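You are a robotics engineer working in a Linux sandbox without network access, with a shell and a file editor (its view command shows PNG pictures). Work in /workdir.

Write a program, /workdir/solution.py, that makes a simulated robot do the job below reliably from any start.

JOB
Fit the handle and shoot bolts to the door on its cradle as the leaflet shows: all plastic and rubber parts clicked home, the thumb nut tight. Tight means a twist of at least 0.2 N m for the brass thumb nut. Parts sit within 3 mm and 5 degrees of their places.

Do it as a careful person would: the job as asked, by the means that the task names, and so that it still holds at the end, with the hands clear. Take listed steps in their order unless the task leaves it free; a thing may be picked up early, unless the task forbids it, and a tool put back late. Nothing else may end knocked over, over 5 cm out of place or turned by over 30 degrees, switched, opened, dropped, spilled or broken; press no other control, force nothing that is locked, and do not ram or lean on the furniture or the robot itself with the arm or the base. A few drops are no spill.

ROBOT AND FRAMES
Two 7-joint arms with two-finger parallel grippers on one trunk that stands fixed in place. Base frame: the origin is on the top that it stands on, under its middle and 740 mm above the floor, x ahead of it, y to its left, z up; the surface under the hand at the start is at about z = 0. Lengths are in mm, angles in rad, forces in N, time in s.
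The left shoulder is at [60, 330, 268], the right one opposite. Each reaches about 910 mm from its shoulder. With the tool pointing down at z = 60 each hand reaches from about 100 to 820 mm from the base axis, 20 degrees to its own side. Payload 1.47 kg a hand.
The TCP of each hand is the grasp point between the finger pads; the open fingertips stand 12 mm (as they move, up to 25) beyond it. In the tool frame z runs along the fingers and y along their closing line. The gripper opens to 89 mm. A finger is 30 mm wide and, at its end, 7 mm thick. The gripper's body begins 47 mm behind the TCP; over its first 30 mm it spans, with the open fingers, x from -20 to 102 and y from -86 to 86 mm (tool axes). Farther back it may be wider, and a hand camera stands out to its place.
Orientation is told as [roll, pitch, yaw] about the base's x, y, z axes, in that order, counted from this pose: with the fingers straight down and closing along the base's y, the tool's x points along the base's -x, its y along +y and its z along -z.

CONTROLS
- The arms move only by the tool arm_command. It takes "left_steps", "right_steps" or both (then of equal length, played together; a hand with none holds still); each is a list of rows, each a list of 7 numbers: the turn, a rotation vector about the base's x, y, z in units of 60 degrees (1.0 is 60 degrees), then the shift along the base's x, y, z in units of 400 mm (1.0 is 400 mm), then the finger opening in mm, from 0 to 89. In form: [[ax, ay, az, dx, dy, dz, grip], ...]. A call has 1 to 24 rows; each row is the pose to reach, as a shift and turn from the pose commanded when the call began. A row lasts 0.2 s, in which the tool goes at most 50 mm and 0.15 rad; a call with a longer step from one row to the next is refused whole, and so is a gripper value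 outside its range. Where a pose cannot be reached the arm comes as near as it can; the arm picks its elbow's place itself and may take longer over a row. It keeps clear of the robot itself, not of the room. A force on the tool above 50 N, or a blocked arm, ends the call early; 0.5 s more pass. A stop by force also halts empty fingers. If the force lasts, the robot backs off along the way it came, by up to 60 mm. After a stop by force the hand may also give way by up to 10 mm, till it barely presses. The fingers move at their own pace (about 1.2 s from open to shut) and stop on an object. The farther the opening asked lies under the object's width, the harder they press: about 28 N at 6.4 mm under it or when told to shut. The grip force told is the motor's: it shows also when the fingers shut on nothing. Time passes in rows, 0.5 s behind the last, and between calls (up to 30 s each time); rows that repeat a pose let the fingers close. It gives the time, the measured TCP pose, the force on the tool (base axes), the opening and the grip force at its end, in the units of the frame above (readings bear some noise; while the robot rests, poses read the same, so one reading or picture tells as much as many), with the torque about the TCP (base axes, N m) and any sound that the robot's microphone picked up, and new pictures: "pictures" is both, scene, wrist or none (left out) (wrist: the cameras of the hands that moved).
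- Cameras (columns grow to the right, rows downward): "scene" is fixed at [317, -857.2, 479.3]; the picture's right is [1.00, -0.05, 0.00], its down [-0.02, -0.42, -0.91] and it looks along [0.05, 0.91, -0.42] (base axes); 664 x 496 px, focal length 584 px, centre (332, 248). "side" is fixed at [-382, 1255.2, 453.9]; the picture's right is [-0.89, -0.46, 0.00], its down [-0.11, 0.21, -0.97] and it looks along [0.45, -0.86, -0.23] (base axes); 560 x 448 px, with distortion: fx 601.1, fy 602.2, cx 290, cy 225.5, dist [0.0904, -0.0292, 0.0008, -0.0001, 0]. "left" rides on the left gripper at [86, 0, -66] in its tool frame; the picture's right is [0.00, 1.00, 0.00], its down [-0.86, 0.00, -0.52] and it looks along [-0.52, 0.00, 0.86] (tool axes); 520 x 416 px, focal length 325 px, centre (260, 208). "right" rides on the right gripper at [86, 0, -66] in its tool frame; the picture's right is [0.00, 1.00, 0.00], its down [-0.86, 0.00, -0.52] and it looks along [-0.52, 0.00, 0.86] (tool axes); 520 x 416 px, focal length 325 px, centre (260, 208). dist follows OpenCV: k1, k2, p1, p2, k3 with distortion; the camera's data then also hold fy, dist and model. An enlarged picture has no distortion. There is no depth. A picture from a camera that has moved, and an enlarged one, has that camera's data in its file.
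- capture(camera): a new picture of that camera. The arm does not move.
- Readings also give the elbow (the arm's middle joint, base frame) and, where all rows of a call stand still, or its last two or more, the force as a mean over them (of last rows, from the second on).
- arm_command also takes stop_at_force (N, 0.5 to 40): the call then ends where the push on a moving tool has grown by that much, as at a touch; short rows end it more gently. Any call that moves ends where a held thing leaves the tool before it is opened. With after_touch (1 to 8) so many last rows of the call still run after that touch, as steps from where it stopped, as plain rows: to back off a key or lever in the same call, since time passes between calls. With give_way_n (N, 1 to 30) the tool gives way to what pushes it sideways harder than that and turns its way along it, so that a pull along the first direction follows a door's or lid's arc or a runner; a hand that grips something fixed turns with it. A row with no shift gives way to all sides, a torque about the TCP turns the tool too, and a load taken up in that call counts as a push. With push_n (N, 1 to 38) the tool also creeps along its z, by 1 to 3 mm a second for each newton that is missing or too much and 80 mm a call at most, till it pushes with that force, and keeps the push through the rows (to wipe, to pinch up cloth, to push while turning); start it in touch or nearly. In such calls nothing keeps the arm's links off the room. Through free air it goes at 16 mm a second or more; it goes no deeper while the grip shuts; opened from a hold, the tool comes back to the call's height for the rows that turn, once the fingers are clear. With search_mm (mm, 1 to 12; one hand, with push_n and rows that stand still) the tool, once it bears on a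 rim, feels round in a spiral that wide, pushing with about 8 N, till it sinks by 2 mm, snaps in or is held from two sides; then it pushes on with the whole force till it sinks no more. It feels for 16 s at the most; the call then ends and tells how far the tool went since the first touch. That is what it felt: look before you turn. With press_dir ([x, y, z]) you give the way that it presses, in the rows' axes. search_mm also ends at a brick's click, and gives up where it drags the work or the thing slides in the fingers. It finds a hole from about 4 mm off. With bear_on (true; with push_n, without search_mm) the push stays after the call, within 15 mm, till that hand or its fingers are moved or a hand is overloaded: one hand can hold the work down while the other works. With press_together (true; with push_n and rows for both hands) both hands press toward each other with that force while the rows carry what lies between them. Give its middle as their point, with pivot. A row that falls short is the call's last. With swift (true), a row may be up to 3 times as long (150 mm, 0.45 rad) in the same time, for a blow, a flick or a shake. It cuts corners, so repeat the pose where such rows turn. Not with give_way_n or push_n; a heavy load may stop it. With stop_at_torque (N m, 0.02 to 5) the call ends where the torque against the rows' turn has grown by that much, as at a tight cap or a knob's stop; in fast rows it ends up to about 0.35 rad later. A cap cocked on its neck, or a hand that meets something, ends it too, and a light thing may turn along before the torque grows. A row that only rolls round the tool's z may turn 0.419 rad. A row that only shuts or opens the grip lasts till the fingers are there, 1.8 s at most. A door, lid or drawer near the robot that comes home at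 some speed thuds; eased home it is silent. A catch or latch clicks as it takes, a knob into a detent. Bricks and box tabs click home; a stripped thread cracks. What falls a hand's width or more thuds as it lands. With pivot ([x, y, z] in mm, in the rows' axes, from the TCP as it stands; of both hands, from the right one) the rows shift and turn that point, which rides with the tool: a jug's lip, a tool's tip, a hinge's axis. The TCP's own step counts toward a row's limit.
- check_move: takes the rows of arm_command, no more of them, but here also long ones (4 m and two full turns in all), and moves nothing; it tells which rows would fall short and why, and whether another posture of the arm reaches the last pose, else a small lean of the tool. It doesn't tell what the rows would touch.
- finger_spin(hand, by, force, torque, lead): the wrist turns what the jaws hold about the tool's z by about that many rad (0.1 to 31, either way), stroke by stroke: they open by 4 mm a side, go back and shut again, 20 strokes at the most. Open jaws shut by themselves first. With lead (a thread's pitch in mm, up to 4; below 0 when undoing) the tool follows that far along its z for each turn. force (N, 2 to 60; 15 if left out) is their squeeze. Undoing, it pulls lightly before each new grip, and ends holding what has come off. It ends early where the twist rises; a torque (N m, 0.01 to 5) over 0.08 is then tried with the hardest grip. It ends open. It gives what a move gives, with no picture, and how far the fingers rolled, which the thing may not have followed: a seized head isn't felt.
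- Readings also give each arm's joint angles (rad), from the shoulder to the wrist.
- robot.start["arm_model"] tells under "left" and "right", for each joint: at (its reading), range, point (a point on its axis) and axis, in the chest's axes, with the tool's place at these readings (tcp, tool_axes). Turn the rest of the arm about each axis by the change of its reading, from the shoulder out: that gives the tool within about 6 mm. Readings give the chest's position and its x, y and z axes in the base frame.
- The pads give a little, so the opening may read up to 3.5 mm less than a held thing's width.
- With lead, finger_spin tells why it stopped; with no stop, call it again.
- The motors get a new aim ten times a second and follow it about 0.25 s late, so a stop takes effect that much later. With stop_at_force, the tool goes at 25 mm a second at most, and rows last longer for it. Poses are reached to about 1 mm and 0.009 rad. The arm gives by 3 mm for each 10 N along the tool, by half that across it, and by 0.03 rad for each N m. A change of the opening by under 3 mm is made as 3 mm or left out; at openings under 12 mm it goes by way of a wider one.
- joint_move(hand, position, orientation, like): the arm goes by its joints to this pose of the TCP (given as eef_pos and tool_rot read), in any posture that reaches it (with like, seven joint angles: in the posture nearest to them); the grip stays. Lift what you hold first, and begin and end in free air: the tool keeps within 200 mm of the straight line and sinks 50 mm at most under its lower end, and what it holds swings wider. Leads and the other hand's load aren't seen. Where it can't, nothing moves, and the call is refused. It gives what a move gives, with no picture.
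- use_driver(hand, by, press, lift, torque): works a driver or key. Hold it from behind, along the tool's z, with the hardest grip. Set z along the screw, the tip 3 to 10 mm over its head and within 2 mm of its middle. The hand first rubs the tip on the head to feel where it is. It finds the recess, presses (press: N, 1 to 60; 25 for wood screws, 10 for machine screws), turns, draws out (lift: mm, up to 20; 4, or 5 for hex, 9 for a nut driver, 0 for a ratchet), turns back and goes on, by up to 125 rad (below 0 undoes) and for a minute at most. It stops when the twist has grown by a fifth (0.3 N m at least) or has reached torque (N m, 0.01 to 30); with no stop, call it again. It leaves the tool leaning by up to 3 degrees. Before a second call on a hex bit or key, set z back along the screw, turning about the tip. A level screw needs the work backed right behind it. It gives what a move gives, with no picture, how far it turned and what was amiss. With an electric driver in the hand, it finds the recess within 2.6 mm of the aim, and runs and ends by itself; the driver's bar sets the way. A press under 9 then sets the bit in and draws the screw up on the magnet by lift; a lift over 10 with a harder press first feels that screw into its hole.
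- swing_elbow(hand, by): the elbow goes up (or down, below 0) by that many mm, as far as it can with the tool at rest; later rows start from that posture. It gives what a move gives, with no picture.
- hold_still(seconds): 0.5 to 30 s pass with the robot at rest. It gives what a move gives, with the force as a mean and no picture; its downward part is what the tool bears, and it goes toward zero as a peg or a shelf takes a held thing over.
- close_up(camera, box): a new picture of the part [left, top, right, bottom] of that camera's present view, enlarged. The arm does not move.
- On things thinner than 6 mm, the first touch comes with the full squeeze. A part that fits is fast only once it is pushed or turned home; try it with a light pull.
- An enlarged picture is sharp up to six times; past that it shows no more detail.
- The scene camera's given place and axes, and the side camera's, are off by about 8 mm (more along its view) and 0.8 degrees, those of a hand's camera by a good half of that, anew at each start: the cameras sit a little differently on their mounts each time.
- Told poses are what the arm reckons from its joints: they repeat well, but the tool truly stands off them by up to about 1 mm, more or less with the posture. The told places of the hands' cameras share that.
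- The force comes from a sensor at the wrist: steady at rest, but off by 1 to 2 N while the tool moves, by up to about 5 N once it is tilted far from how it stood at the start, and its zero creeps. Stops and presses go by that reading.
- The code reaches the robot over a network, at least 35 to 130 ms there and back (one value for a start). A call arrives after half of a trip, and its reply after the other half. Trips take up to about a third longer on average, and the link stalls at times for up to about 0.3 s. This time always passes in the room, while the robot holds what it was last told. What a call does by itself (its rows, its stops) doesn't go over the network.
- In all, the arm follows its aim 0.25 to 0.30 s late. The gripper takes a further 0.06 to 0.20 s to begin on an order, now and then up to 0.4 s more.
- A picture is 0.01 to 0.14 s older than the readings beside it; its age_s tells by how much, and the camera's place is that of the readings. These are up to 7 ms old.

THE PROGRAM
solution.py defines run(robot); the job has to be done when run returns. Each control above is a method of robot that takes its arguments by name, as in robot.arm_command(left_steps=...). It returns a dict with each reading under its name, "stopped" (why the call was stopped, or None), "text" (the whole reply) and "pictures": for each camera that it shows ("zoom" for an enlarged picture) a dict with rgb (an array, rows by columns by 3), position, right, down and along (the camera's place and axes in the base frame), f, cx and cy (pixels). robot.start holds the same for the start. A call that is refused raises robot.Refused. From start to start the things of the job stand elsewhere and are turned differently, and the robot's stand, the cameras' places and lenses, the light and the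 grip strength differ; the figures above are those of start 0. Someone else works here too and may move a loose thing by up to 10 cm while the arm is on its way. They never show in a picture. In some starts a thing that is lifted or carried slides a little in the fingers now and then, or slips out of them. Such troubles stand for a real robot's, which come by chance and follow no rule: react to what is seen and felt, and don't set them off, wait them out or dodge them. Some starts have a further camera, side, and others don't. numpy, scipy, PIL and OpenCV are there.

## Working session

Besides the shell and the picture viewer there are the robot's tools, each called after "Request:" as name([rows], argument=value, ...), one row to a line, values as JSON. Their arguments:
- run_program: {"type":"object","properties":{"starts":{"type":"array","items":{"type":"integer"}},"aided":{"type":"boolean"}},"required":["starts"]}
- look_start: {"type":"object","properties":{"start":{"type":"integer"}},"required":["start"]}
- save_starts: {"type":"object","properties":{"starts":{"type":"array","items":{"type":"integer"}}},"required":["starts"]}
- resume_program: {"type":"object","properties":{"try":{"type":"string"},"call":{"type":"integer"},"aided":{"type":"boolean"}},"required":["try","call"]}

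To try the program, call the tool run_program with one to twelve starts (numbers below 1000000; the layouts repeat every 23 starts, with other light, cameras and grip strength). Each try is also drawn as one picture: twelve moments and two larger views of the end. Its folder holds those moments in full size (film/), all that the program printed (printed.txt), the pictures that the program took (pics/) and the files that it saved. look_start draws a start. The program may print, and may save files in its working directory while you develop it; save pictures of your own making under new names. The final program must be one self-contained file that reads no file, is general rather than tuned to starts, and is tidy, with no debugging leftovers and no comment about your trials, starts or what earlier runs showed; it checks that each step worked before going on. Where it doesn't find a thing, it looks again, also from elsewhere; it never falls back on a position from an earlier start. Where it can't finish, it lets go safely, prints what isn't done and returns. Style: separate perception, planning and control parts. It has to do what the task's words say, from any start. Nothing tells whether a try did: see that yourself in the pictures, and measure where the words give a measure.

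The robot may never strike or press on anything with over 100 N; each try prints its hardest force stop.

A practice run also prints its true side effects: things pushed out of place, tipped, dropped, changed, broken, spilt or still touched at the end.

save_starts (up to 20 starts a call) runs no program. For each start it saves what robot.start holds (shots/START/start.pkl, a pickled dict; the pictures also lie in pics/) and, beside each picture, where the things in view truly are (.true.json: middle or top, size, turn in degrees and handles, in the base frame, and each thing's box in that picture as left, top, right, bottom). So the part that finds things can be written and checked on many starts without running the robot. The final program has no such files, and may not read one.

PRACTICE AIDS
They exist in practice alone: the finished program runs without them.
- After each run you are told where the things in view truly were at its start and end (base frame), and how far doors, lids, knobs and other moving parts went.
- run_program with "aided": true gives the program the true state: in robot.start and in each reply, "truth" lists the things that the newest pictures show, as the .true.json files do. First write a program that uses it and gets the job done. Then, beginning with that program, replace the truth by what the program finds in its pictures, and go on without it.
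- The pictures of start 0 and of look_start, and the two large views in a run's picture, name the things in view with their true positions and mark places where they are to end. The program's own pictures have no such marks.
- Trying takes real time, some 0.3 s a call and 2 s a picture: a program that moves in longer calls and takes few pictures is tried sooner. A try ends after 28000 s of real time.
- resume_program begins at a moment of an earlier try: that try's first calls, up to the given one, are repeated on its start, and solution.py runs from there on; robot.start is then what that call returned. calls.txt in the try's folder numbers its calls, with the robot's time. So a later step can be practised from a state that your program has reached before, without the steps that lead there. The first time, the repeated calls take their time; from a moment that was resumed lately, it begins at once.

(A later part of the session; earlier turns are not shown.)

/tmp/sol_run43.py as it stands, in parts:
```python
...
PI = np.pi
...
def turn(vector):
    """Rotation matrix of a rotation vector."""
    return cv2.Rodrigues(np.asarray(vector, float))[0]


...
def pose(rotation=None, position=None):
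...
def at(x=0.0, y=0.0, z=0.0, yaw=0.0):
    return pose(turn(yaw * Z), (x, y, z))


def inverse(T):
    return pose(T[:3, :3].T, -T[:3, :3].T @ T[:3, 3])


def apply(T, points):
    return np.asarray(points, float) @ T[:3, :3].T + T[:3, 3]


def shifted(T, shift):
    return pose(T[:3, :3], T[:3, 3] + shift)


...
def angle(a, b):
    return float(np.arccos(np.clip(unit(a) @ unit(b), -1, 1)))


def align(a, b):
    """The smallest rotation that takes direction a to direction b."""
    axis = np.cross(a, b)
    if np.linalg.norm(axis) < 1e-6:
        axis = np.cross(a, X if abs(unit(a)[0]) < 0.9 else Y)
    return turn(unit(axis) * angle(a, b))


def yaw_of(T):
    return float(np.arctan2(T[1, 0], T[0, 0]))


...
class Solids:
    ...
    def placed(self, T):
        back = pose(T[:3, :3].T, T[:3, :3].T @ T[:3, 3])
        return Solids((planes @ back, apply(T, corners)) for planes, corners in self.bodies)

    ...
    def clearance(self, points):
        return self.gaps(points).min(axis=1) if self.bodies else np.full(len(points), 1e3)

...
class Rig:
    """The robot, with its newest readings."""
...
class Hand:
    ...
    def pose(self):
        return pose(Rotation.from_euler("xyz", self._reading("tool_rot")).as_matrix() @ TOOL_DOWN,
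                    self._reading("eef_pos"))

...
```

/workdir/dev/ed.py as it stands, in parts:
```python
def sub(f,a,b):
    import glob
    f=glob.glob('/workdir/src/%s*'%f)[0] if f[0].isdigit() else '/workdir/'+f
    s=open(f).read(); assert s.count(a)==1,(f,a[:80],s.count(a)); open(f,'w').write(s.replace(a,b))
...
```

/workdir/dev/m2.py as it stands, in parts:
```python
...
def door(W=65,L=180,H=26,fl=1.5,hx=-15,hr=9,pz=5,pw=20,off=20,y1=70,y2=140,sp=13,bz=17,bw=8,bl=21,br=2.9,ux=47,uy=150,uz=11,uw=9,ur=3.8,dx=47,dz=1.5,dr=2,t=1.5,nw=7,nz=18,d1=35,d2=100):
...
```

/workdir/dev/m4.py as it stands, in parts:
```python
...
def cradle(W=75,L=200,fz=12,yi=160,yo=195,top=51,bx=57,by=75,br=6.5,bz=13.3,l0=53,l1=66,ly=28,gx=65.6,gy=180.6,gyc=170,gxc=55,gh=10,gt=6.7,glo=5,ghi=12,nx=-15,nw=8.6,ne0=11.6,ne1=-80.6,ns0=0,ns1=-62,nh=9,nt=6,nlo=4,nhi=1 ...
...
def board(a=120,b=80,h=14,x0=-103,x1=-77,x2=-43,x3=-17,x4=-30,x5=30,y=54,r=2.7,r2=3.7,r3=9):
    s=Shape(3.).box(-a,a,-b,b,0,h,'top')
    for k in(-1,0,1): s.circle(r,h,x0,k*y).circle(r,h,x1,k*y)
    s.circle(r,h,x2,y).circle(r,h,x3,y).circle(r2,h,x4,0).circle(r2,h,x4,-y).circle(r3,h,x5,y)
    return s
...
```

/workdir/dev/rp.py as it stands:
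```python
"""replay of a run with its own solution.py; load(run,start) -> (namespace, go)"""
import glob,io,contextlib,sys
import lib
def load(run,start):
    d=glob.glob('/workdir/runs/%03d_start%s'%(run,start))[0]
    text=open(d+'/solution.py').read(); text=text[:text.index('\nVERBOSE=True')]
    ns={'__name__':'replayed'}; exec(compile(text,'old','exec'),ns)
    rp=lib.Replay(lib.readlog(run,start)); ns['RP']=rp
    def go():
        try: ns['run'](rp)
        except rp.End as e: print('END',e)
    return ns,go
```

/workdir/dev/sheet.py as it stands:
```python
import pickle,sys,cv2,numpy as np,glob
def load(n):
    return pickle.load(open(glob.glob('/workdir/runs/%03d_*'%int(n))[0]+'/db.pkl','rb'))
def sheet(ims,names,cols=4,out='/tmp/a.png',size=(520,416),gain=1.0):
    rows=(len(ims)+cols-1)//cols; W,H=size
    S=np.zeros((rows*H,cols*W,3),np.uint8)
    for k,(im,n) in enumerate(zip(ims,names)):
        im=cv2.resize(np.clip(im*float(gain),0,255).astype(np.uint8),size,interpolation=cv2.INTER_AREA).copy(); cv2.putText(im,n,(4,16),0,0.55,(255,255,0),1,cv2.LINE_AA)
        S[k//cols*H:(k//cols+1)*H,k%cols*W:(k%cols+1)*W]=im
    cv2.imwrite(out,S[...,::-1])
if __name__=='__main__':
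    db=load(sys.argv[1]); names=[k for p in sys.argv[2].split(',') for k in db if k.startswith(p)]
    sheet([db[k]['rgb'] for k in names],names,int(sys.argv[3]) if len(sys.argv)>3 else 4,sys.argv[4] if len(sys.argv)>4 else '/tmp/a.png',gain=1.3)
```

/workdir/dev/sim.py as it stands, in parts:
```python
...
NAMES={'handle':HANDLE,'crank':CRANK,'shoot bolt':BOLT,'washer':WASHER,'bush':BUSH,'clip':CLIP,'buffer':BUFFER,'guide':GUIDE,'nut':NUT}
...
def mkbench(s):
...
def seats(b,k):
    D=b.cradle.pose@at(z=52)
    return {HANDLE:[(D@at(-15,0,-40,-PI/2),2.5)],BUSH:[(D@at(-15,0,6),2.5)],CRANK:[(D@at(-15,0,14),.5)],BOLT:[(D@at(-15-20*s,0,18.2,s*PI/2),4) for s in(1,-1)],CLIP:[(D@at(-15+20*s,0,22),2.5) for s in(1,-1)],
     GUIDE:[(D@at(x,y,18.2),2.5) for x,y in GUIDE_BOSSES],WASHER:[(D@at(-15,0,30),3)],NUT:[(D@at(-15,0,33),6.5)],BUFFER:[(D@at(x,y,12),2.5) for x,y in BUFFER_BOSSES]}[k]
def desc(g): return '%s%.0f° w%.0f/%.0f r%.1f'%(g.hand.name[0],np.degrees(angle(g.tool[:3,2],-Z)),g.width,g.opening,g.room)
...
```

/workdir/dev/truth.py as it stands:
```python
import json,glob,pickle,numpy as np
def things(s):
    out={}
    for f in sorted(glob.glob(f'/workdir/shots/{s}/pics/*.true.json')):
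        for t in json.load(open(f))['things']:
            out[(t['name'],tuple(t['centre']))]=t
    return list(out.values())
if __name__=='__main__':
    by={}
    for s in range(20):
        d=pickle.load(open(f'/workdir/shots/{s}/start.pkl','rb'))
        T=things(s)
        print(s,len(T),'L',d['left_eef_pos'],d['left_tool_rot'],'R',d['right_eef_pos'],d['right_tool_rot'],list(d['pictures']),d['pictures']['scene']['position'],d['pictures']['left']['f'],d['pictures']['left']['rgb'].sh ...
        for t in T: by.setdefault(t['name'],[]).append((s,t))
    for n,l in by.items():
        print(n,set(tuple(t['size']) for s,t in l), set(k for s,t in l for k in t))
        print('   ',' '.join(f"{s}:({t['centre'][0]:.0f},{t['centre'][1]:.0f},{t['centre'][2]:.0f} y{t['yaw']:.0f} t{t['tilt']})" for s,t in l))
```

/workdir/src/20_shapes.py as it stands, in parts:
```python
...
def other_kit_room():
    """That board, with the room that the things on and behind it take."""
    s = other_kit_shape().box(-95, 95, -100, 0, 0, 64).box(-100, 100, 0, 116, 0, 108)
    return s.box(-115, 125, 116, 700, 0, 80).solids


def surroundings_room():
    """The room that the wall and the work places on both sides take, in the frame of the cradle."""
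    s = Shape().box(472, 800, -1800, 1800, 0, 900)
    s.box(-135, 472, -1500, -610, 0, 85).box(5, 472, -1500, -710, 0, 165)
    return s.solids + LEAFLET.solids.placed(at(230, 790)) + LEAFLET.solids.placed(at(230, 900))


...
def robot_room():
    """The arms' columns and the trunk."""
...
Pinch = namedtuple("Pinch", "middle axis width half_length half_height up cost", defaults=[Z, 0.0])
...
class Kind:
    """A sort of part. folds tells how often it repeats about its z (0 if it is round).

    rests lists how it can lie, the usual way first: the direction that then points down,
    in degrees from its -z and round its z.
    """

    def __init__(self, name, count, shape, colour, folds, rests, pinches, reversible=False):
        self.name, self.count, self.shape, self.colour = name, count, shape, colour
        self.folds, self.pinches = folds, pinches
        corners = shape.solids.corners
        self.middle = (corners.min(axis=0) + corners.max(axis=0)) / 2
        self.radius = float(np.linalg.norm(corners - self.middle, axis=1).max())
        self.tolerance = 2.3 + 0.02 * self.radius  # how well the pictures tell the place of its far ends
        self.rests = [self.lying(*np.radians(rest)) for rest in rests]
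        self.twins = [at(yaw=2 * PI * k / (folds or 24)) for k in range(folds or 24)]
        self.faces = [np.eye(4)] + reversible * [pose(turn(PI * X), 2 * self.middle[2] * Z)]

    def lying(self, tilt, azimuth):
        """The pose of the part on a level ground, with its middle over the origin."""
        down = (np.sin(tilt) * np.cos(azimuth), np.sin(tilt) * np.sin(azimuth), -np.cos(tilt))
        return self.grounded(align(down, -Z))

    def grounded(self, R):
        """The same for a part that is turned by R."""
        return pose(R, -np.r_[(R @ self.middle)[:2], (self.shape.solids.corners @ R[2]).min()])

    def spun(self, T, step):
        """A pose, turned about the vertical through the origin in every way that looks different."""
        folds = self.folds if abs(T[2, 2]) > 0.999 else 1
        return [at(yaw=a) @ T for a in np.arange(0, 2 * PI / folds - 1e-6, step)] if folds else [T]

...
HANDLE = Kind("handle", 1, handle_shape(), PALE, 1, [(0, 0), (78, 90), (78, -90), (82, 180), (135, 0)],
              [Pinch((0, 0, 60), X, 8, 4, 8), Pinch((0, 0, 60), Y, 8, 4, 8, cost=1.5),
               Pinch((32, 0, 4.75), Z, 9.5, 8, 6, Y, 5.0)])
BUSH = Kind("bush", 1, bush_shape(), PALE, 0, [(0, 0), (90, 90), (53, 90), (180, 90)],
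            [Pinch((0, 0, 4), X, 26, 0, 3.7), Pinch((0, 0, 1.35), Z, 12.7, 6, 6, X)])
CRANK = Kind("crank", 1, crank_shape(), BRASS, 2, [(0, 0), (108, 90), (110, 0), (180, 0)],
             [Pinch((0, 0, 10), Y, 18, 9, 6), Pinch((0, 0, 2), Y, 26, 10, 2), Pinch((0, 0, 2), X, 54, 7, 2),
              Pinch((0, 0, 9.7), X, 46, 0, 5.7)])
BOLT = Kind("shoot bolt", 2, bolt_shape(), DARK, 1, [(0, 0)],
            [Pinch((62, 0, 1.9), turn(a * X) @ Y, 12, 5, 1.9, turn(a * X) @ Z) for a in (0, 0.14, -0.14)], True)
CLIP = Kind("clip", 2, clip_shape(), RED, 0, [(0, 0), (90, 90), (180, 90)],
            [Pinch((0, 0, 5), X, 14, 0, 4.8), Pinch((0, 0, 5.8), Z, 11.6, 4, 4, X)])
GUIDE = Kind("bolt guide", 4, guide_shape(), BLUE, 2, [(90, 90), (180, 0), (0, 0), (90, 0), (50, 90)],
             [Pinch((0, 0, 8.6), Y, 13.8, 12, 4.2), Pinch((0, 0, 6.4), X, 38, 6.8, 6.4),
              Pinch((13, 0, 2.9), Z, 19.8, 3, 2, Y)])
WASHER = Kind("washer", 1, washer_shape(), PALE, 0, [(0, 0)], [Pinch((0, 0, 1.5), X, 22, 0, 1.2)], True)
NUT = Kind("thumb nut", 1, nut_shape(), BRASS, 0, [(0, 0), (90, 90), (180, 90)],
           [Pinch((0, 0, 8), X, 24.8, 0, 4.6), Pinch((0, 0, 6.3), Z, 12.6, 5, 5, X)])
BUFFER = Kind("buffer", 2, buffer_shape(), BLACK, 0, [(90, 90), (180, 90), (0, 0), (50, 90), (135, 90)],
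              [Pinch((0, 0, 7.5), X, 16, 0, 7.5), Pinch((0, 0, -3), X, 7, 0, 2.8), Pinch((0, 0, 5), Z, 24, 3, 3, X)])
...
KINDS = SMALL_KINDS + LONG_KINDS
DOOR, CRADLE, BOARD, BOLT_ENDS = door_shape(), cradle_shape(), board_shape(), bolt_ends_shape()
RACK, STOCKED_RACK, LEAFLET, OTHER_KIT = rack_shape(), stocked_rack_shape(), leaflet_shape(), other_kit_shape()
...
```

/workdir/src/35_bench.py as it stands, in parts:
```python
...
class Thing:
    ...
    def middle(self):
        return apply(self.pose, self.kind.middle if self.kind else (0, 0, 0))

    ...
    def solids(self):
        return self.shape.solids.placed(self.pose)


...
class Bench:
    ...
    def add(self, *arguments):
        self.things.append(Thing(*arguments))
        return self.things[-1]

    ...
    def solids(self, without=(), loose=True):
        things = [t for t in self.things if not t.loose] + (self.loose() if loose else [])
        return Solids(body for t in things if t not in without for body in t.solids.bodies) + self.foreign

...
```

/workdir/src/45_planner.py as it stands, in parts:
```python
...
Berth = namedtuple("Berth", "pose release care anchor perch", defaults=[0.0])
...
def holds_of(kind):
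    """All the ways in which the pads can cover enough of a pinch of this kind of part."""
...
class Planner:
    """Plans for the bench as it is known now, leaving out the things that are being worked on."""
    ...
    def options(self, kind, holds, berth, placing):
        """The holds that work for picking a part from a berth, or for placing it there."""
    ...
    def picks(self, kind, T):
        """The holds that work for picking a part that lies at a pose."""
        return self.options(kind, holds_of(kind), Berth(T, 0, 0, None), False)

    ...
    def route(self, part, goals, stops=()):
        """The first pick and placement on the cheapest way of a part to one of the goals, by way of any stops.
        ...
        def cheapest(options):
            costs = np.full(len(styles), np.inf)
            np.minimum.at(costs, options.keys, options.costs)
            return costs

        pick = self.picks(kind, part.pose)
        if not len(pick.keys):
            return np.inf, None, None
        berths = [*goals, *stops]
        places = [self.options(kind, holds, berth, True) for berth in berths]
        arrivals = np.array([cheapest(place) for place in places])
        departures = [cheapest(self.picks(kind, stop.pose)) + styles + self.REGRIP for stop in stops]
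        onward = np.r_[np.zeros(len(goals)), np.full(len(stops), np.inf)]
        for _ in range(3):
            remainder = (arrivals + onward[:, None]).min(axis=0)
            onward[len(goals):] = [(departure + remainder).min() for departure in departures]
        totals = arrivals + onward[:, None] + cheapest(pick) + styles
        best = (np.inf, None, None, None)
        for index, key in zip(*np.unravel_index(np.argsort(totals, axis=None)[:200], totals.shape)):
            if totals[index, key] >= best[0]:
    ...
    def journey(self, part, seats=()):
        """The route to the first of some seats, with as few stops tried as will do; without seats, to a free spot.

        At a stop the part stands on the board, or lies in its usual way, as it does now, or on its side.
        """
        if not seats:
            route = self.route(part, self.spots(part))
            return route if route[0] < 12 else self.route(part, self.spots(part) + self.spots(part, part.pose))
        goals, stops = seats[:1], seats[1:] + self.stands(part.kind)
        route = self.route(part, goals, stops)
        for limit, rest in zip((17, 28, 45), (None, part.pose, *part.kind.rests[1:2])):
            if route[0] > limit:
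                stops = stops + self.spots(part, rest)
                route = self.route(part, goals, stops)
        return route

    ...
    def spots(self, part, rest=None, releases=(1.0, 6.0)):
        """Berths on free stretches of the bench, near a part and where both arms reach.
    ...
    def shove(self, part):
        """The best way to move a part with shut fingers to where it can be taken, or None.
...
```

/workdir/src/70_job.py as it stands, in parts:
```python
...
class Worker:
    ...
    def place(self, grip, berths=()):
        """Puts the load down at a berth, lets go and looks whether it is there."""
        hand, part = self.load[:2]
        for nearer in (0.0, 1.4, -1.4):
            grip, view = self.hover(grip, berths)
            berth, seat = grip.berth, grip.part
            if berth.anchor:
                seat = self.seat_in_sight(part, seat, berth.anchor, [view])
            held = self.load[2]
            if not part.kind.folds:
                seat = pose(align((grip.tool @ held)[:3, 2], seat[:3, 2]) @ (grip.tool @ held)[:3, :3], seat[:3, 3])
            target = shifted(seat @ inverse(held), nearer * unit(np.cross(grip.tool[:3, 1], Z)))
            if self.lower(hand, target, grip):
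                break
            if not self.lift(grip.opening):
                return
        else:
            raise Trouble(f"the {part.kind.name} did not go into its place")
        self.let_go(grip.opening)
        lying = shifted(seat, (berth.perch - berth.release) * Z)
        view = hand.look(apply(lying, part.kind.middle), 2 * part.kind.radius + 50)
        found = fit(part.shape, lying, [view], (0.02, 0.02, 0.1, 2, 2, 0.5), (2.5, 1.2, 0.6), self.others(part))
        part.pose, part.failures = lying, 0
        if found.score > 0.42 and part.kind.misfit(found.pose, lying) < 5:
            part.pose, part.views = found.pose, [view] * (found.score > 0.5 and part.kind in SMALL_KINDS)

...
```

```bash
cd /workdir && cat dev/cases.py | head -60; cat dev/mc.py; cat dev/ed.py; sed -n 1,77p dev/lib.py | head -30
```

```text
"""cases.py NAME... : reruns dumped pose calls with the present source; prints those that change"""
from lib import *
def un(a):
    if isinstance(a,list): return [un(x) for x in a]
    if isinstance(a,tuple):
        if a[0]=='kind': return next(k for k in KINDS if k.name==a[1])
        if a[0]=='solids': return Solids(a[1])
        v=View.__new__(View); _,v.camera,v.told,v.pose,v.f,v.centre,v.rgb,b=a; v.size=np.array(v.rgb.shape[1::-1]); v.blockers=Solids(b); v._blurred={}; v._fields={}; return v
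    return a
def d(k,f): return '%s y%.0f t%.0f s%.2f n%d'%(apply(f[0],k.middle).round(1).tolist(),np.degrees(yaw_of(f[0])),np.degrees(angle(f[0][:3,2],Z)),f[1],f[2])
def cases(name): return [(n,c,[un(x) for x in a],r) for n,c,a,r in pickle.load(open('/workdir/dev/cases/%s.pkl'%name,'rb'))]
if __name__=='__main__':
  for name in sys.argv[1:]:
    for n,c,a,r in cases(name):
        f=globals()[n](*a); k=a[0]
        if k.misfit(f.pose,r[0])>1.5: print(name,c,n[5:],k.name,d(k,r),'->',d(k,f))
"""mc.py SEED N: random parts in the hard zones"""
from sim import *
rng=np.random.default_rng(int(sys.argv[1]))
def scene(cx,cy):
    b,R=mkbench(21)
    for t in list(b.things):
        if t.kind or t.shape is RACK: b.things.remove(t)
    b.cradle.pose=at(cx,cy); b.board.pose=at(cx+46,cy-315); b.door.pose=at(cx+170,cy+10); b.add(RACK,at(cx+30,cy+290))
    b.foreign=robot_room()+next_bench_room().placed(at(y=cy))+LEAFLET.solids.placed(at(cx+275,cy))+other_kit_room().placed(at(cx+40,cy+550))
    return b,Rig(R)
def picks(b,rig,p):
    return Planner(b,rig.hands,[p]).options(p.kind,holds_of(p.kind),Berth(p.pose,0,0,None),False).costs.min(initial=99)
def chain(b,rig,p):
    T=p.pose; out=''
    for hop in range(3):
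        sh=Planner(b,rig.hands,[p]).shove(p)
        if not sh: out+=' NONE'; break
        p.pose=shifted(p.pose,sh[2]); c=picks(b,rig,p); out+=' %s%s%s c%.0f'%(sh[0].name[0],'D'*sh[3],sh[2][:2].round().astype(int).tolist(),c)
        if c<99: break
    else: out+=' NONE'
    p.pose=T; return out
def sample():
    while True:
        cx,cy=[(274.5,-375),(274.5,-275),(274.5,-175),(274.5,-75),(274.5,25),(274.5,125),(224.5,75),(224.5,-25)][rng.integers(8)]
        k=[GUIDE,GUIDE,GUIDE,GUIDE,CLIP,CLIP,BUFFER,BUFFER,NUT,BUSH,CRANK][rng.integers(11)]
        b,rig=scene(cx,cy); S=b.solids()
        for _ in range(200):
            x,y=rng.uniform(15,200),rng.uniform(cy-480,cy+(400 if k is CRANK else 100))
            col=np.hypot(x-60,abs(y)-330); tr=np.hypot(x,y)
            if col<110 or tr<80 or (col>135 and tr>105): continue
            T=at(x,y,0,rng.uniform(0,2*PI))@k.rests[0]
            if S.clearance(apply(T,k.shape.solids.corners)+Z).min()>10: return b,rig,b.add(k.shape,T,k,1.0)
if __name__=='__main__':
  for n in range(int(sys.argv[2])):
    b,rig,p=sample(); off=picks(b,rig,p); home=b.door.pose; b.door.pose=b.cradle.pose@at(z=52); on=picks(b,rig,p); out=''
    if on==99:
        out=' | on:'+chain(b,rig,p)
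        if off==99: b.door.pose=home; out+=' | off:'+chain(b,rig,p)
    m=p.middle
    print(n,b.cradle.pose[:2,3],p.kind.name,m[:2].round(),'yaw%.0f col%.0f tr%.0f off %.1f on %.1f'%(np.degrees(yaw_of(p.pose)),np.hypot(m[0]-60,abs(m[1])-330),np.hypot(*m[:2]),off,on),out,flush=True)
def sub(f,a,b):
    import glob
    f=glob.glob('/workdir/src/%s*'%f)[0] if f[0].isdigit() else '/workdir/'+f
    s=open(f).read(); assert s.count(a)==1,(f,a[:80],s.count(a)); open(f,'w').write(s.replace(a,b))
def between(f,a,b,new):
    import glob
    f=glob.glob('/workdir/src/%s*'%f)[0]
    s=open(f).read(); assert s.count(a)==1,(f,a,s.count(a)); i=s.index(a); j=s.index(b,i) if b else len(s); open(f,'w').write(s[:i]+new+s[j:])
import glob,pickle,sys,json
for _f in sorted(glob.glob('/workdir/src/*.py')): exec(compile(open(_f).read(),_f,'exec'))
sys.path.insert(0,'/workdir/dev')
from sheet import load,sheet
np.set_printoptions(precision=2,suppress=True,linewidth=170)
def draw(view,items,scale=1,others=None):
    im=cv2.resize(np.clip(view.rgb,0,255).astype(np.uint8),None,fx=scale,fy=scale,interpolation=cv2.INTER_CUBIC).copy()
    for shape,T in items:
        P,t=edges_in_sight(shape,T,view,others)
        for u in view.project(P): cv2.circle(im,tuple(int(v) for v in ((u+.5)*scale-.5)*16),10,(0,255,0),-1,cv2.LINE_AA,4)
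    return im
def tri(obs):
    A=np.zeros((3,3));b=np.zeros(3)
    for v,u in obs:
        d=v.rays(np.array(u,float))[0];M=np.eye(3)-np.outer(d,d);A+=M;b+=M@v.eye
    return np.linalg.solve(A,b)
def measure(build,dims,free,T,groups,slack,reaches=(2,1,.6,.4,.3),corr=None,others=None,perview=0,verbose=True):
    """fit dims+pose (+ per-hand camera corrections)"""
    dims=dict(dims); T0=T; hands=list(corr) if corr else []
    nv=len(groups); n=6+len(free)+6*len(hands)+(3*nv if perview else 0); off=np.zeros((nv,3))
    for reach in np.repeat(reaches,3):
        S=build(**dims); S2=[build(**{**dims,k:dims[k]+1e-4}) for k in free]
        J=[];r=[];w=[];fl=[]
        for iv,v in enumerate(groups):
            if corr and v.hand in corr: v.pose=v.told@corr[v.hand]
            Tv=shifted(T,off[iv])
            eye=apply(inverse(Tv),v.eye); P,t=S.edges(eye)
            Pw=apply(Tv,P); tw=t@T[:3,:3].T
            ok=~S.solids.hide(P,eye,-.12)&v.covers(Pw)&~v.blockers.hide(Pw,v.eye,1)&(np.abs((tw*unit(Pw-v.eye)).sum(1))<.96)
            if others is not None: ok&=~others.hide(Pw,v.eye,-.2)
```

```bash
cd /workdir && cat dev/trace.py; cat dev/record.py; nproc; free -g
```

```text
VERBOSE=True
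def _fmt(v):
    if isinstance(v,Fit): return 'Fit(%s s%.2f n%d)'%(_fmt(v.pose),v.score,v.seen)
    if isinstance(v,Grip): return 'Grip(%s %s w%.0f/%.0f room%.1f hold%s -> %s)'%(v.hand.name[0],_fmt(v.tool),v.width,v.opening,v.room,apply(inverse(v.part)@v.tool,fingertip(v.width)*Z).round(1).tolist(),_fmt(v.part))
    if isinstance(v,np.ndarray) and v.shape==(4,4): return '[%.1f %.1f %.1f y%.1f t%.1f]'%(*v[:3,3],np.degrees(yaw_of(v)),np.degrees(angle(v[:3,2],Z)))
    if isinstance(v,np.ndarray): return str(v.round(1).tolist())
    if isinstance(v,Thing): return '%s@%s'%(v.kind.name if v.kind else 'thing',_fmt(v.pose))
    if isinstance(v,(Kind,Hand)): return v.name
    if isinstance(v,float): return '%.2f'%v
    if isinstance(v,Berth): return 'B'+_fmt(v.pose)
    if isinstance(v,(tuple,list)): return '('+' '.join(_fmt(x) for x in v[:4])+')'
    if isinstance(v,(View,Solids,Shape,Planner,dict)): return '.'
    return str(v)
_depth=[0]; _pics=[0]
def _draw(view,shape,T,others,tag):
    im=np.clip(view.rgb,0,255).astype(np.uint8).copy()
    P,t=edges_in_sight(shape,T,view,others)
    for u in view.project(P): cv2.circle(im,tuple(int(v) for v in u*16),10,(0,255,0),-1,cv2.LINE_AA,4)
    _pics[0]+=1; name='f%03d_%s'%(_pics[0],tag); cv2.imwrite(name+'.jpg',im[...,::-1]); return name
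def _wrapf(name,getargs):
    f=globals()[name]
    def g(*a,**k):
        _depth[0]+=1
        try: r=f(*a,**k)
        finally: _depth[0]-=1
        if _depth[0]==0 or name=='fit' and _depth[0]==100:
            shape,T,views,others=getargs(*a,**k); tag=''
            if isinstance(r,Fit):
                tag=' '.join(_draw(v,shape,r.pose,others,name) for v in views[:2])
                kinds=[q for q in KINDS if q.shape is shape]
                if kinds: tag+=' share '+_fmt([outline_share(kinds[0],r.pose,v,others) for v in views[:2]])+' misfit %.1f'%kinds[0].misfit(r.pose,T)
            print('  >',name,_fmt(T),'=',_fmt(r),tag)
        return r
    globals()[name]=g
_wrapf('fit',lambda shape,T,views,slack,reaches=None,others=None,frame=None:(shape,T,views,others))
_wrapf('best_fit',lambda shape,poses,views,slack,reaches,others=None:(shape,poses[0] if poses else np.eye(4),views,others))
_wrapf('pose_from_one',lambda kind,hint,view,others:(kind.shape,hint,[view],others))
_wrapf('pose_from_two',lambda kind,hints,views,others:(kind.shape,hints[0],views,others))
_wrapf('pose_in_hand',lambda kind,T,tool,view:(kind.shape,T,[view],None))
_wrapf('find_door',lambda view,c,a,b:(DOOR,at(*c),[view],None))
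def _wrapm(cls,name,quiet=False,after=None):
    f=getattr(cls,name)
    def g(self,*a,**k):
        t=_tm.process_time()
        if not quiet: print('==',name,*map(_fmt,a))
        _depth[0]+=quiet
        try: r=f(self,*a,**k)
        finally: _depth[0]-=quiet
        if r is not None and not quiet or name in('journey','placement','touch','shove'): print('  <',name,_fmt(r),'%.1fs'%(_tm.process_time()-t))
        if after: after(self,_tm.process_time()-t)
        return r
    setattr(cls,name,g)
def _show(b,t): print('  scan %.1fs:'%t,'; '.join('%s%s %.2f %s t%.0f'%('' if p in b.loose() else '?',p.kind.name,p.score,p.middle.round().astype(int).tolist(),np.degrees(angle(p.pose[:3,2],Z))) for p in b.things if p.kind and p.loose))
_wrapm(Bench,'scan',True,_show)
for _n in('journey','placement','touch','shove'): _wrapm(Planner,_n,True)
for _n in('calibrate','inspect','pick','place','recover','make_room','shove','lower'): _wrapm(Worker,_n)
for _n in('fit_parts','seat_under','press','tighten','try_twist','carry_door','clear_cradle'): _wrapm(Fitter,_n)
_mc=mount_correction
def mount_correction(s):
    r=_mc(s); print('  mount',np.degrees(turn_vector(r[0][:3,:3])),r[0][:3,3],_fmt(r[1]),'spread %.2f'%r[2]); return r
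_sas=seat_as_seen
def seat_as_seen(seat,*a):
    _depth[0]+=1
    try: r=_sas(seat,*a)
    finally: _depth[0]-=1
    fit(a[0].shape,shifted(a[0].pose,(r-seat)[:3,3]),a[1],(0.002,0.002,0.02,.3,.3,0.3),(1,.4),a[2]); print('  seat shift',(r-seat)[:3,3]); return r
import pickle as _pk, time as _tm, traceback as _tb
def _j(v): return ','.join(map(str,v))
class _Rec:
    def __init__(s,r):
        s.r=r; s.Refused=r.Refused; s.start=dict(r.start); s.n=0; s.f=open('log.pkl','wb'); s.t0=_tm.time(); s.now=s.start.get('time',0)
        s.put(('start',None,s.start))
    def put(s,e):
        n,kw,r=e
        if isinstance(r,dict):
            r=dict(r); r['pictures']={k:dict(p,rgb=cv2.imencode('.png',p['rgb'],[cv2.IMWRITE_PNG_COMPRESSION,1])[1]) for k,p in (r.get('pictures') or {}).items()}
        _pk.dump((n,kw,r),s.f); s.f.flush()
    def __getattr__(s,name):
        def call(**kw):
            s.n+=1
            try: r=getattr(s.r,name)(**kw)
            except s.r.Refused as ex:
                s.put((name,kw,str(ex))); print('#%d'%s.n,name,'REFUSED',ex); raise
            s.put((name,kw,dict(r))); s.now=r.get('time',s.now)
            if VERBOSE and name not in('close_up','capture','check_move'):
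                hs=[h for h in('left','right') if kw.get('hand')==h or h+'_steps' in kw]
                extra={k:v for k,v in r.items() if not k.startswith(('left_','right_','chest')) and 'allow a turn' not in k and not k.startswith('stopped') and k not in('text','pictures','time','stopped','truth')}
                print('#%d t%.1f'%(s.n,r['time']),name[:5],{k:v for k,v in kw.items() if not k.endswith('_steps') and k not in('like','position','orientation','hand')} or '',*['%s %s %s F%s g%.1f/%.0f'%(h[0],_j(r[h+'_eef_pos']),_j(r[h+'_tool_rot']),_j(r[h+'_force']),r[h+'_finger_gap'],r[h+'_gripper_force']) for h in hs],(r['stopped'] or '').replace('stopped in row','STOP').replace('the force on the tool changed by as much as was asked','F').split('; the commanded')[0][:150],extra or '')
            return r
        return call
VERBOSE=globals().get('VERBOSE',True)
_run=run
def run(robot):
    global REC
    np.set_printoptions(precision=2,suppress=True,linewidth=200)
    REC=r=_Rec(robot)
    import contextlib
    with open('out.txt','w',buffering=1) as f, contextlib.redirect_stdout(f):
        try: _run(r); err=''
        except Exception: err=_tb.format_exc(); print(err)
    print(err[-900:])
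    print('END calls',r.n,'sim',r.now,'real %.0f'%(_tm.time()-r.t0),'cpu %.0f'%_tm.process_time())
2
               total        used        free      shared  buff/cache   available
Mem:               3           0           3           0           0           3
Swap:              0           0           0
```

```bash
cd /workdir/dev && cat > mcdoor.py <<'EOF'
"""mcdoor.py SEED N KINDS: parts dropped in the door; planner chain with ideal pushes"""
from sim import *
ORDER=[HANDLE,BUSH,CRANK,BOLT,CLIP,GUIDE,WASHER,NUT,BUFFER]
def scene(cx,cy,k,nth=0):
    b,R=mkbench(21)
    for t in list(b.things):
        if t.kind or t.shape is RACK: b.things.remove(t)
    b.cradle.pose=at(cx,cy); b.board.pose=at(cx+46,cy-315); b.door.pose=at(cx,cy,52); b.add(RACK,at(cx+30,cy+290))
    b.foreign=robot_room()+surroundings_room().placed(b.cradle.pose)+LEAFLET.solids.placed(at(cx+275,cy))+other_kit_room().placed(at(cx+40,cy+550))
    for q in ORDER:
        S=seats(b,q)
        if q is BOLT: S=S[::-1]
        if q is CLIP: S=S[::-1]
        for i,(T,rel) in enumerate(S):
            if q is k and i==nth: return b,Rig(R),[Berth(T,rel,10.,b.door) for T,rel in S[i:]]
            b.add(q.shape,T,q).loose=False
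def chain(b,rig,p,goals,hops=8):
    T=p.pose; out=''; shoves=0
    for hop in range(hops):
        P=Planner(b,rig.hands,[p]); c,a,z=P.journey(p,goals)
        if a is None:
            sh=P.shove(p); n=len(P.picks(p.kind,p.pose).keys); shoves+=1
            if not sh: out+=' (%d picks) NONE'%n; break
            if shoves>3: out+=' LOOP'; break
            p.pose=shifted(p.pose,sh[2]); out+=' (%d) %s%s%s'%(n,sh[0].name[0],'D'*sh[3],sh[2][:2].round().astype(int).tolist()); continue
        out+=' c%.0f %s'%(c,desc(a)); break
    p.pose=T; return out
def sample(rng,k):
    while True:
        cx,cy=[(274.5,-375),(274.5,-275),(274.5,-175),(274.5,-75),(274.5,25),(274.5,125),(224.5,75),(224.5,-25)][rng.integers(8)]
        nth=rng.integers(k.count); b,rig,goals=scene(cx,cy,k,nth); S=b.solids()
        rest=k.rests[rng.integers(min(len(k.rests),4))]
        for _ in range(300):
            T=b.door.pose@at(rng.uniform(-62,62),rng.uniform(-178,178),2,rng.uniform(0,2*PI))@rest
            pts=apply(T,np.vstack([k.shape.solids.corners,k.shape.points]))
            if S.clearance(pts+0.5*Z).min()>0.2: return b,rig,b.add(k.shape,T,k,1.0),goals,nth
if __name__=='__main__':
  rng=np.random.default_rng(int(sys.argv[1]))
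  for name in sys.argv[3:]:
   for n in range(int(sys.argv[2])):
    k=NAMES.get(name,BOLT); b,rig,p,goals,nth=sample(rng,k); m=apply(inverse(b.door.pose),p.middle); t=time.time()
    print(n,b.cradle.pose[:2,3],k.name,nth,m[:2].round(),'yaw%.0f t%.0f'%(np.degrees(yaw_of(p.pose)),np.degrees(angle(p.pose[:3,2],Z))),chain(b,rig,p,goals),'%.0fs'%(time.time()-t),flush=True)
EOF
cat > /tmp/c1.py <<'EOF'
from mcdoor import *
b,rig,goals=scene(274.5,-375,CRANK)
for ri in (1,2,3):
  for where in (at(300,-290,54,1.0),at(480,-290,0,1.0)):
    p=b.add(CRANK.shape,where@CRANK.rests[ri],CRANK)
    P=Planner(b,rig.hands,[p]); t=time.time()
    c,a,z=P.journey(p,goals); print(ri,p.pose[:3,3].round(),len(P.picks(CRANK,p.pose).keys),c,a and desc(a),z and desc(z),z and z.part[:3,3].round(),z and np.degrees(angle(z.part[:3,2],Z)).round(),'%.1fs'%(time.time()-t))
    b.things.remove(p)
EOF
PYTHONPATH=. python /tmp/c1.py
```

```text
Traceback (most recent call last):
  File "/tmp/c1.py", line 1, in <module>
    from mcdoor import *
  File "/workdir/dev/mcdoor.py", line 2, in <module>
    from sim import *
  File "/workdir/dev/sim.py", line 3, in <module>
    from lib import *
  File "/workdir/dev/lib.py", line 2, in <module>
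    for _f in sorted(glob.glob('/workdir/src/*.py')): exec(compile(open(_f).read(),_f,'exec'))
                                                      ~~~~^^^^^^^^^^^^^^^^^^^^^^^^^^^^^^^^^^^^
  File "/workdir/src/10_geometry.py", line 10, in <module>
    import cv2
ModuleNotFoundError: No module named 'cv2'
```

```bash
cd /workdir/dev && cat > /tmp/c1.py <<'EOF'
from mcdoor import *
b,rig,goals=scene(274.5,-375,CRANK)
for (x,y,yaw) in ((277.8,-266.6,150.3),(291.1,-306.8,42)):
 for s in (1,-1):
    T=pose(turn(np.radians(yaw)*Z)@turn(s*np.radians(108.1)*X),(x,y,67.6))
    p=b.add(CRANK.shape,T,CRANK)
    P=Planner(b,rig.hands,[p]); t=time.time(); o=P.picks(CRANK,p.pose); H=holds_of(CRANK)
    c,a,z=P.journey(p,goals); print(s,p.middle.round(),len(o.keys),np.unique(H.widths[o.keys%len(H.widths)]),c,a and desc(a),z and desc(z),z and z.part[:3,3].round(),z and np.degrees(angle(z.part[:3,2],Z)).round(),'%.1fs'%(time.time()-t))
    b.things.remove(p)
EOF
export PYTHONPATH=.:$PYTHONPATH; python /tmp/c1.py
```

```text
1 [ 282. -260.   65.] 8 [54] 27.597467772977943 r0° w54/61 r0.8 r0° w54/63 r15.0 [ 444. -263.   15.] 108.0 7.8s
-1 [ 274. -273.   65.] 352 [54] 21.99458481367065 r7° w54/61 r4.9 r7° w54/63 r5.9 [516.  -4.  15.] 108.0 7.3s
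1 [ 296. -313.   65.] 1303 [54] 21.868827162949167 r8° w54/65 r2.9 r8° w54/63 r3.9 [510.   3.  15.] 108.0 7.4s
-1 [ 286. -301.   65.] 1225 [54] 21.92301903214873 r7° w54/65 r2.8 r7° w54/63 r3.8 [510.   3.  15.] 108.0 7.3s
```

```bash
cd /workdir/dev && cat > /tmp/c2.py <<'EOF'
import rp,pickle,numpy as np,sys
ns,go=rp.load(47,4); exec(open('/workdir/dev/drop.py').read(),ns)
J=ns['Planner'].journey
class Got(BaseException): pass
def j(self,part,seats=()):
    r=J(self,part,seats)
    if part.kind.name=='crank' and r[1] is None and len(self.picks(part.kind,part.pose).keys):
        global P,p,S; P,p,S=self,part,seats; raise Got()
    return r
ns['Planner'].journey=j
try: go()
except Got: pass
np.set_printoptions(precision=2,suppress=True,linewidth=170)
k=p.kind; H=ns['holds_of'](k); o=P.picks(k,p.pose)
print(p.pose,len(o.keys),np.unique(H.widths[o.keys%len(H.widths)]),np.unique(o.keys//len(H.widths)))
print('failed',len(P.failed),[len(h.beyond) for h in P.hands])
for rest in (None,p.pose,k.rests[1]):
    sp=P.spots(p,rest); print('spots',len(sp),{tuple(b.pose[:2,3].round(-1)) for b in sp}, P.route(p,sp)[0])
    print([len(P.options(k,H,b,True).keys) for b in sp][:14],[len(P.picks(k,b.pose).keys) for b in sp][:14])
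g=P.options(k,H,S[0],True); print('goal',len(g.keys),np.unique(H.widths[g.keys%len(H.widths)],return_counts=True),np.unique(g.keys//len(H.widths)))
pickle.dump(([(t.kind and t.kind.name,t.pose,t.loose) for t in P.bench.things],p.pose,S[0].pose),open('/tmp/c2.pkl','wb'))
EOF
export PYTHONPATH=.:$PYTHONPATH; time python /tmp/c2.py 2>&1 | tail -22
```

```text
done: look at the bench
FORCED DROP handle [ 275. -368.  112.]
forced: the held thing left the tool
done: put the handle into its nest
done: lay the door on the cradle
FORCED DROP bush [ 307. -453.  158.]
forced: the held thing left the tool
done: click the bush home
FORCED DROP crank [ 268. -365.  162.]
forced: the held thing left the tool
[[  -0.22    0.3    -0.93  324.82]
 [   0.98    0.07   -0.21 -342.04]
 [   0.     -0.95   -0.3    67.55]
 [   0.      0.      0.      1.  ]] 76 [54] [1]
failed 3 [0, 0]
spots 12 {(np.float64(530.0), np.float64(-40.0)), (np.float64(520.0), np.float64(-0.0))} inf
[2944, 2652, 2268, 6354, 5875, 4910, 2982, 2533, 2554, 6576, 5452, 5432] [2704, 2444, 2079, 2704, 2444, 2079, 2741, 2335, 2350, 2741, 2335, 2350]
spots 24 {(np.float64(530.0), np.float64(-0.0)), (np.float64(520.0), np.float64(0.0)), (np.float64(510.0), np.float64(0.0)), (np.float64(530.0), np.float64(-10.0)), (np.float64(520.0), np.float64(-10.0)), (np.float64(530.0), np.float64(-30.0)), (np.float64(510.0), np.float64(-10.0)), (np.float64(520.0), np.float64(-40.0)), (np.float64(530.0), np.float64(-50.0)), (np.float64(540.0), np.float64(-40.0)), (np.float64(540.0), np.float64(-50.0))} 3.4079868051432634
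[4058, 4991, 3110, 4358, 5058, 3050, 4506, 5766, 3300, 4938, 5872, 3302, 4320, 4984] [3912, 4766, 3040, 4186, 4822, 2962, 3912, 4766, 3040, 4186, 4822, 2962, 4154, 4766]
spots 24 {(np.float64(530.0), np.float64(-0.0)), (np.float64(520.0), np.float64(0.0)), (np.float64(510.0), np.float64(-0.0)), (np.float64(530.0), np.float64(-10.0)), (np.float64(520.0), np.float64(-10.0)), (np.float64(530.0), np.float64(-30.0)), (np.float64(510.0), np.float64(-10.0)), (np.float64(530.0), np.float64(-40.0)), (np.float64(530.0), np.float64(-50.0)), (np.float64(540.0), np.float64(-40.0))} 3.3991114183478284
[4634, 3314, 3129, 4611, 3166, 3141, 5220, 3629, 3638, 5268, 3466, 3654, 4978, 2986] [4450, 3217, 3017, 4410, 3077, 3025, 4450, 3217, 3017, 4410, 3077, 3025, 4760, 2903]
goal 3937 (array([18, 26, 46, 54]), array([ 349,  108, 1132, 2348])) [0 1]
real	2m38.892s
user	3m32.431s
sys	0m1.079s
```

```bash
cd /workdir/dev && cat > /tmp/c3.py <<'EOF'
from mcdoor import *
th,T,G=pickle.load(open('/tmp/c2.pkl','rb'))
b,rig,goals=scene(274.5,-375,CRANK)
fixed=[t for t in th if t[0] is None]; print([t[1][:3,3].round() for t in fixed])
b.things=[]; b.door=b.add(DOOR,fixed[0][1]); b.cradle=b.add(CRADLE,fixed[1][1]); b.board=b.add(BOARD,fixed[2][1]); b.add(RACK,fixed[3][1])
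for n,P_,l in th:
    if n:
        k=next(k for k in KINDS if k.name==n); t=b.add(k.shape,P_,k); t.loose=l
        if np.allclose(P_,T): p=t
P=Planner(b,rig.hands,[p]); goal=[Berth(G,.5,10.,b.door)]
H=holds_of(CRANK)
up=P.spots(p); side=P.spots(p,p.pose); s1=P.spots(p,CRANK.rests[1])
K=lambda L,pl:set(np.concatenate([(P.options(CRANK,H,x,True) if pl else P.picks(CRANK,x.pose)).keys for x in L]))
print('side picks & upright places',len(K(side,0)&K(up,1)),'side picks & goal',len(K(side,0)&K(goal,1)),'s1 picks&up',len(K(s1,0)&K(up,1)),'side->s1',len(K(side,0)&K(s1,1)))
print(P.journey(p,goal)[0], CRANK.rests[1].round(2), side[0].pose.round(2))
EOF
export PYTHONPATH=.:$PYTHONPATH; time python /tmp/c3.py 2>&1 | tail -22
```

```text
[array([ 274., -373.,   52.]), array([ 274., -373.,   -0.]), array([ 320., -688.,    0.]), array([312., -49.,  -0.])]
side picks & upright places 2 side picks & goal 0 s1 picks&up 2 side->s1 5084
21.564017927387 [[ 1.   -0.    0.   -0.  ]
 [-0.   -0.31  0.95 -7.85]
 [-0.   -0.95 -0.31 13.6 ]
 [ 0.    0.    0.    1.  ]] [[ -0.22   0.3   -0.93 527.68]
 [  0.98   0.07  -0.21  -2.31]
 [  0.    -0.95  -0.3   13.61]
 [  0.     0.     0.     1.  ]]
real	0m15.092s
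user	0m28.950s
sys	0m0.319s
```

```bash
cd /workdir/dev && cat >> /tmp/c3.py <<'EOF'
from collections import Counter
def tl(keys):
    c=Counter()
    for k in keys:
        h=k%len(H.poses); z=H.poses[h][:3,2]; y=H.poses[h][:3,1]
        if abs(y[0])>.9: c[(int(H.widths[h]),int(round(np.degrees(np.arctan2(-z[1],-z[2])))))]+=1
    return sorted(c.items())
print('side picks',tl(K(side,0))); print('up places',tl(K(up,1))); print('goal',tl(K(goal,1))); print('all',tl(range(len(H.poses))))
EOF
export PYTHONPATH=.:$PYTHONPATH; time python /tmp/c3.py 2>&1 | tail -4
```

```text
side picks [((54, -170), 84), ((54, -162), 88), ((54, -155), 112), ((54, -145), 138), ((54, -135), 196), ((54, -125), 238), ((54, -115), 282), ((54, -108), 284), ((54, -100), 286), ((54, -90), 266), ((54, -80), 230), ((54, -72), 188), ((54, -65), 160), ((54, 45), 110), ((54, 55), 120), ((54, 65), 160), ((54, 72), 188), ((54, 80), 230), ((54, 90), 266), ((54, 100), 286), ((54, 108), 284), ((54, 115), 282), ((54, 125), 238), ((54, 135), 196), ((54, 145), 138), ((54, 155), 34)]
up places [((46, -65), 2), ((46, -55), 6), ((46, -45), 8), ((46, -35), 34), ((46, -25), 64), ((46, -18), 86), ((46, -10), 132), ((46, 0), 156), ((46, 10), 132), ((46, 18), 86), ((46, 25), 64), ((46, 35), 34), ((46, 45), 8), ((54, -65), 58), ((54, -55), 52), ((54, -45), 52), ((54, -35), 58), ((54, -25), 82), ((54, -18), 84), ((54, -10), 126), ((54, 0), 178), ((54, 10), 126), ((54, 18), 84), ((54, 25), 82), ((54, 35), 58), ((54, 45), 42)]
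goal [((46, -65), 2), ((46, -55), 6), ((46, -45), 4), ((46, -35), 34), ((46, -25), 64), ((46, -18), 86), ((46, -10), 66), ((46, 0), 78), ((46, 10), 66), ((46, 18), 86), ((46, 25), 64), ((46, 35), 34), ((46, 45), 4), ((54, -65), 8), ((54, -55), 72), ((54, -45), 76), ((54, -35), 160), ((54, -25), 198), ((54, -18), 198), ((54, -10), 102), ((54, 0), 102), ((54, 10), 102), ((54, 18), 198), ((54, 25), 198), ((54, 35), 160)]
all [((46, -90), 6), ((46, -80), 3), ((46, -72), 1), ((46, -65), 1), ((46, -55), 3), ((46, -45), 4), ((46, -35), 17), ((46, -25), 32), ((46, -18), 43), ((46, -10), 66), ((46, 0), 78), ((46, 10), 66), ((46, 18), 43), ((46, 25), 32), ((46, 35), 17), ((46, 45), 4), ((46, 55), 3), ((46, 65), 1), ((46, 72), 1), ((46, 80), 3), ((46, 90), 6), ((54, -170), 102), ((54, -162), 102), ((54, -155), 113), ((54, -145), 114), ((54, -135), 126), ((54, -125), 128), ((54, -115), 141), ((54, -108), 142), ((54, -100), 143), ((54, -90), 143), ((54, -80), 143), ((54, -72), 142), ((54, -65), 141), ((54, -55), 128), ((54, -45), 126), ((54, -35), 114), ((54, -25), 113), ((54, -18), 102), ((54, -10), 102), ((54, 0), 102), ((54, 10), 102), ((54, 18), 102), ((54, 25), 113), ((54, 35), 114), ((54, 45), 126), ((54, 55), 128), ((54, 65), 141), ((54, 72), 142), ((54, 80), 143), ((54, 90), 143), ((54, 100), 143), ((54, 108), 142), ((54, 115), 141), ((54, 125), 128), ((54, 135), 126), ((54, 145), 114), ((54, 155), 113), ((54, 162), 102), ((54, 170), 102), ((54, 180), 102)]
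real	0m15.975s
user	0m30.571s
sys	0m0.590s
```

```bash
cd /workdir/dev && cp -r ../src keep47 && cat > e56.py <<'EOF'
from ed import *
sub('20','''    rests lists how it can lie, the usual way first: the direction that then points down,
    in degrees from its -z and round its z.
    """

    def __init__(self, name, count, shape, colour, folds, rests, pinches, reversible=False):''','''    rests lists how it can lie, the usual way first: the direction that then points down,
    in degrees from its -z and round its z. leans lists slants from which it drops onto its foot.
    """

    def __init__(self, name, count, shape, colour, folds, rests, pinches, reversible=False, leans=()):''')
sub('20','''        self.rests = [self.lying(*np.radians(rest)) for rest in rests]
''','''        self.rests, self.leans = ([self.lying(*np.radians(way)) for way in ways] for ways in (rests, leans))
''')
sub('20','''    def spun(self, T, step):''','''    def settled(self, T):
        """The pose that the part comes to when it is let go on the ground at T."""
        if not any(abs(T[2, 2] - lean[2, 2]) < 0.02 for lean in self.leans):
            return T
        ground = apply(T, self.shape.solids.corners)[:, 2].min()
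        return shifted(self.grounded(align(T[:3, 2], Z) @ T[:3, :3]), np.r_[apply(T, self.middle)[:2], ground])

    def spun(self, T, step):''')
sub('20','''              Pinch((0, 0, 9.7), X, 46, 0, 5.7)])''','''              Pinch((0, 0, 9.7), X, 46, 0, 5.7)], leans=[(38, 90), (38, 0)])''')
sub('45','''        departures = [cheapest(self.picks(kind, stop.pose)) + styles + self.REGRIP for stop in stops]''','''        departures = [cheapest(self.picks(kind, kind.settled(stop.pose))) + styles + self.REGRIP for stop in stops]''')
sub('45','''        At a stop the part stands on the board, or lies in its usual way, as it does now, or on its side.
''','''        At a stop the part stands on the board, lies in its usual way, drops into it, lies as now, or on its side.
''')
sub('45','''        for limit, rest in zip((17, 28, 45), (None, part.pose, *part.kind.rests[1:2])):
            if route[0] > limit:
                stops = stops + self.spots(part, rest)
                route = self.route(part, goals, stops)''','''        for limit, rests in ((17, [None]), (17, part.kind.leans), (28, [part.pose]), (45, part.kind.rests[1:2])):
            if route[0] > limit and rests:
                stops = stops + [spot for rest in rests for spot in self.spots(part, rest)]
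                route = self.route(part, goals, stops)''')
sub('70','''        lying = shifted(seat, (berth.perch - berth.release) * Z)
''','''        lying = part.kind.settled(shifted(seat, (berth.perch - berth.release) * Z))
''')
EOF
export PYTHONPATH=.:$PYTHONPATH; python e56.py
cat > /tmp/c1.py <<'EOF'
from mcdoor import *
b,rig,goals=scene(274.5,-375,CRANK)
for ri in (1,2,3):
  for where in (at(300,-290,54,1.0),at(480,-290,0,1.0)):
    p=b.add(CRANK.shape,where@CRANK.rests[ri],CRANK)
    for hop in range(4):
      P=Planner(b,rig.hands,[p]); t=time.time()
      c,a,z=P.journey(p,goals); print(ri,p.pose[:3,3].round(),len(P.picks(CRANK,p.pose).keys),round(c,1),a and desc(a),z and desc(z),z and z.part[:3,3].round(),z and np.degrees(angle(z.part[:3,2],Z)).round(),z and z.berth.release,'%.1fs'%(time.time()-t))
      if z is None or z.berth is goals[0]: break
      p.pose=CRANK.settled(z.berth.pose)
    b.things.remove(p)
EOF
python /tmp/c1.py
```

```text
1 [ 307. -294.   68.] 1009 11.1 l8° w54/70 r3.1 l62° w54/63 r1.6 [ 448. -287.    9.] 38.0 1.0 11.8s
1 [ 448. -292.    0.] 1513 2.0 r10° w18/34 r5.8 r10° w18/27 r7.1 [ 260. -375.   66.] 0.0 0.5 0.3s
1 [ 487. -294.   14.] 2400 9.1 r36° w54/70 r1.5 r34° w54/63 r1.7 [512.  -7.   9.] 38.0 1.0 11.5s
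1 [508.  -4.   0.] 2267 2.1 r10° w18/34 r5.8 r10° w18/27 r7.1 [ 260. -375.   66.] 0.0 0.5 0.3s
2 [ 296. -297.   81.] 5598 14.4 r45° w26/37 r7.4 r65° w26/35 r1.6 [508.  -4.   6.] 0.0 6.0 2.5s
2 [508.  -4.   0.] 2767 2.1 r10° w18/34 r5.8 r10° w18/27 r7.1 [ 260. -375.   66.] 0.0 0.5 0.3s
2 [ 476. -297.   27.] 3945 8.4 l38° w26/42 r13.5 l34° w26/35 r4.8 [505.  -8.  18.] 38.0 1.0 11.5s
2 [508.  -4.   0.] 2267 2.1 r10° w18/34 r5.8 r10° w18/27 r7.1 [ 260. -375.   66.] 0.0 0.5 0.3s
3 [ 300. -290.   70.] 3721 16.4 r35° w54/70 r5.7 r37° w54/63 r2.0 [508.   4.  20.] 108.0 6.0 36.2s
3 [508.   4.  14.] 4844 8.7 l36° w54/70 r1.5 l34° w54/63 r1.7 [508.   1.   9.] 38.0 1.0 6.4s
3 [508.  -4.   0.] 2767 2.1 r10° w18/34 r5.8 r10° w18/27 r7.1 [ 260. -375.   66.] 0.0 0.5 0.3s
3 [ 480. -290.   17.] 4283 15.1 r35° w54/70 r2.7 r37° w54/63 r1.8 [508.   4.  15.] 108.0 1.0 34.1s
3 [508.   4.  14.] 4844 8.7 l36° w54/70 r1.5 l34° w54/63 r1.7 [508.   1.   9.] 38.0 1.0 6.3s
3 [508.  -4.   0.] 2767 2.1 r10° w18/34 r5.8 r10° w18/27 r7.1 [ 260. -375.   66.] 0.0 0.5 0.3s
```

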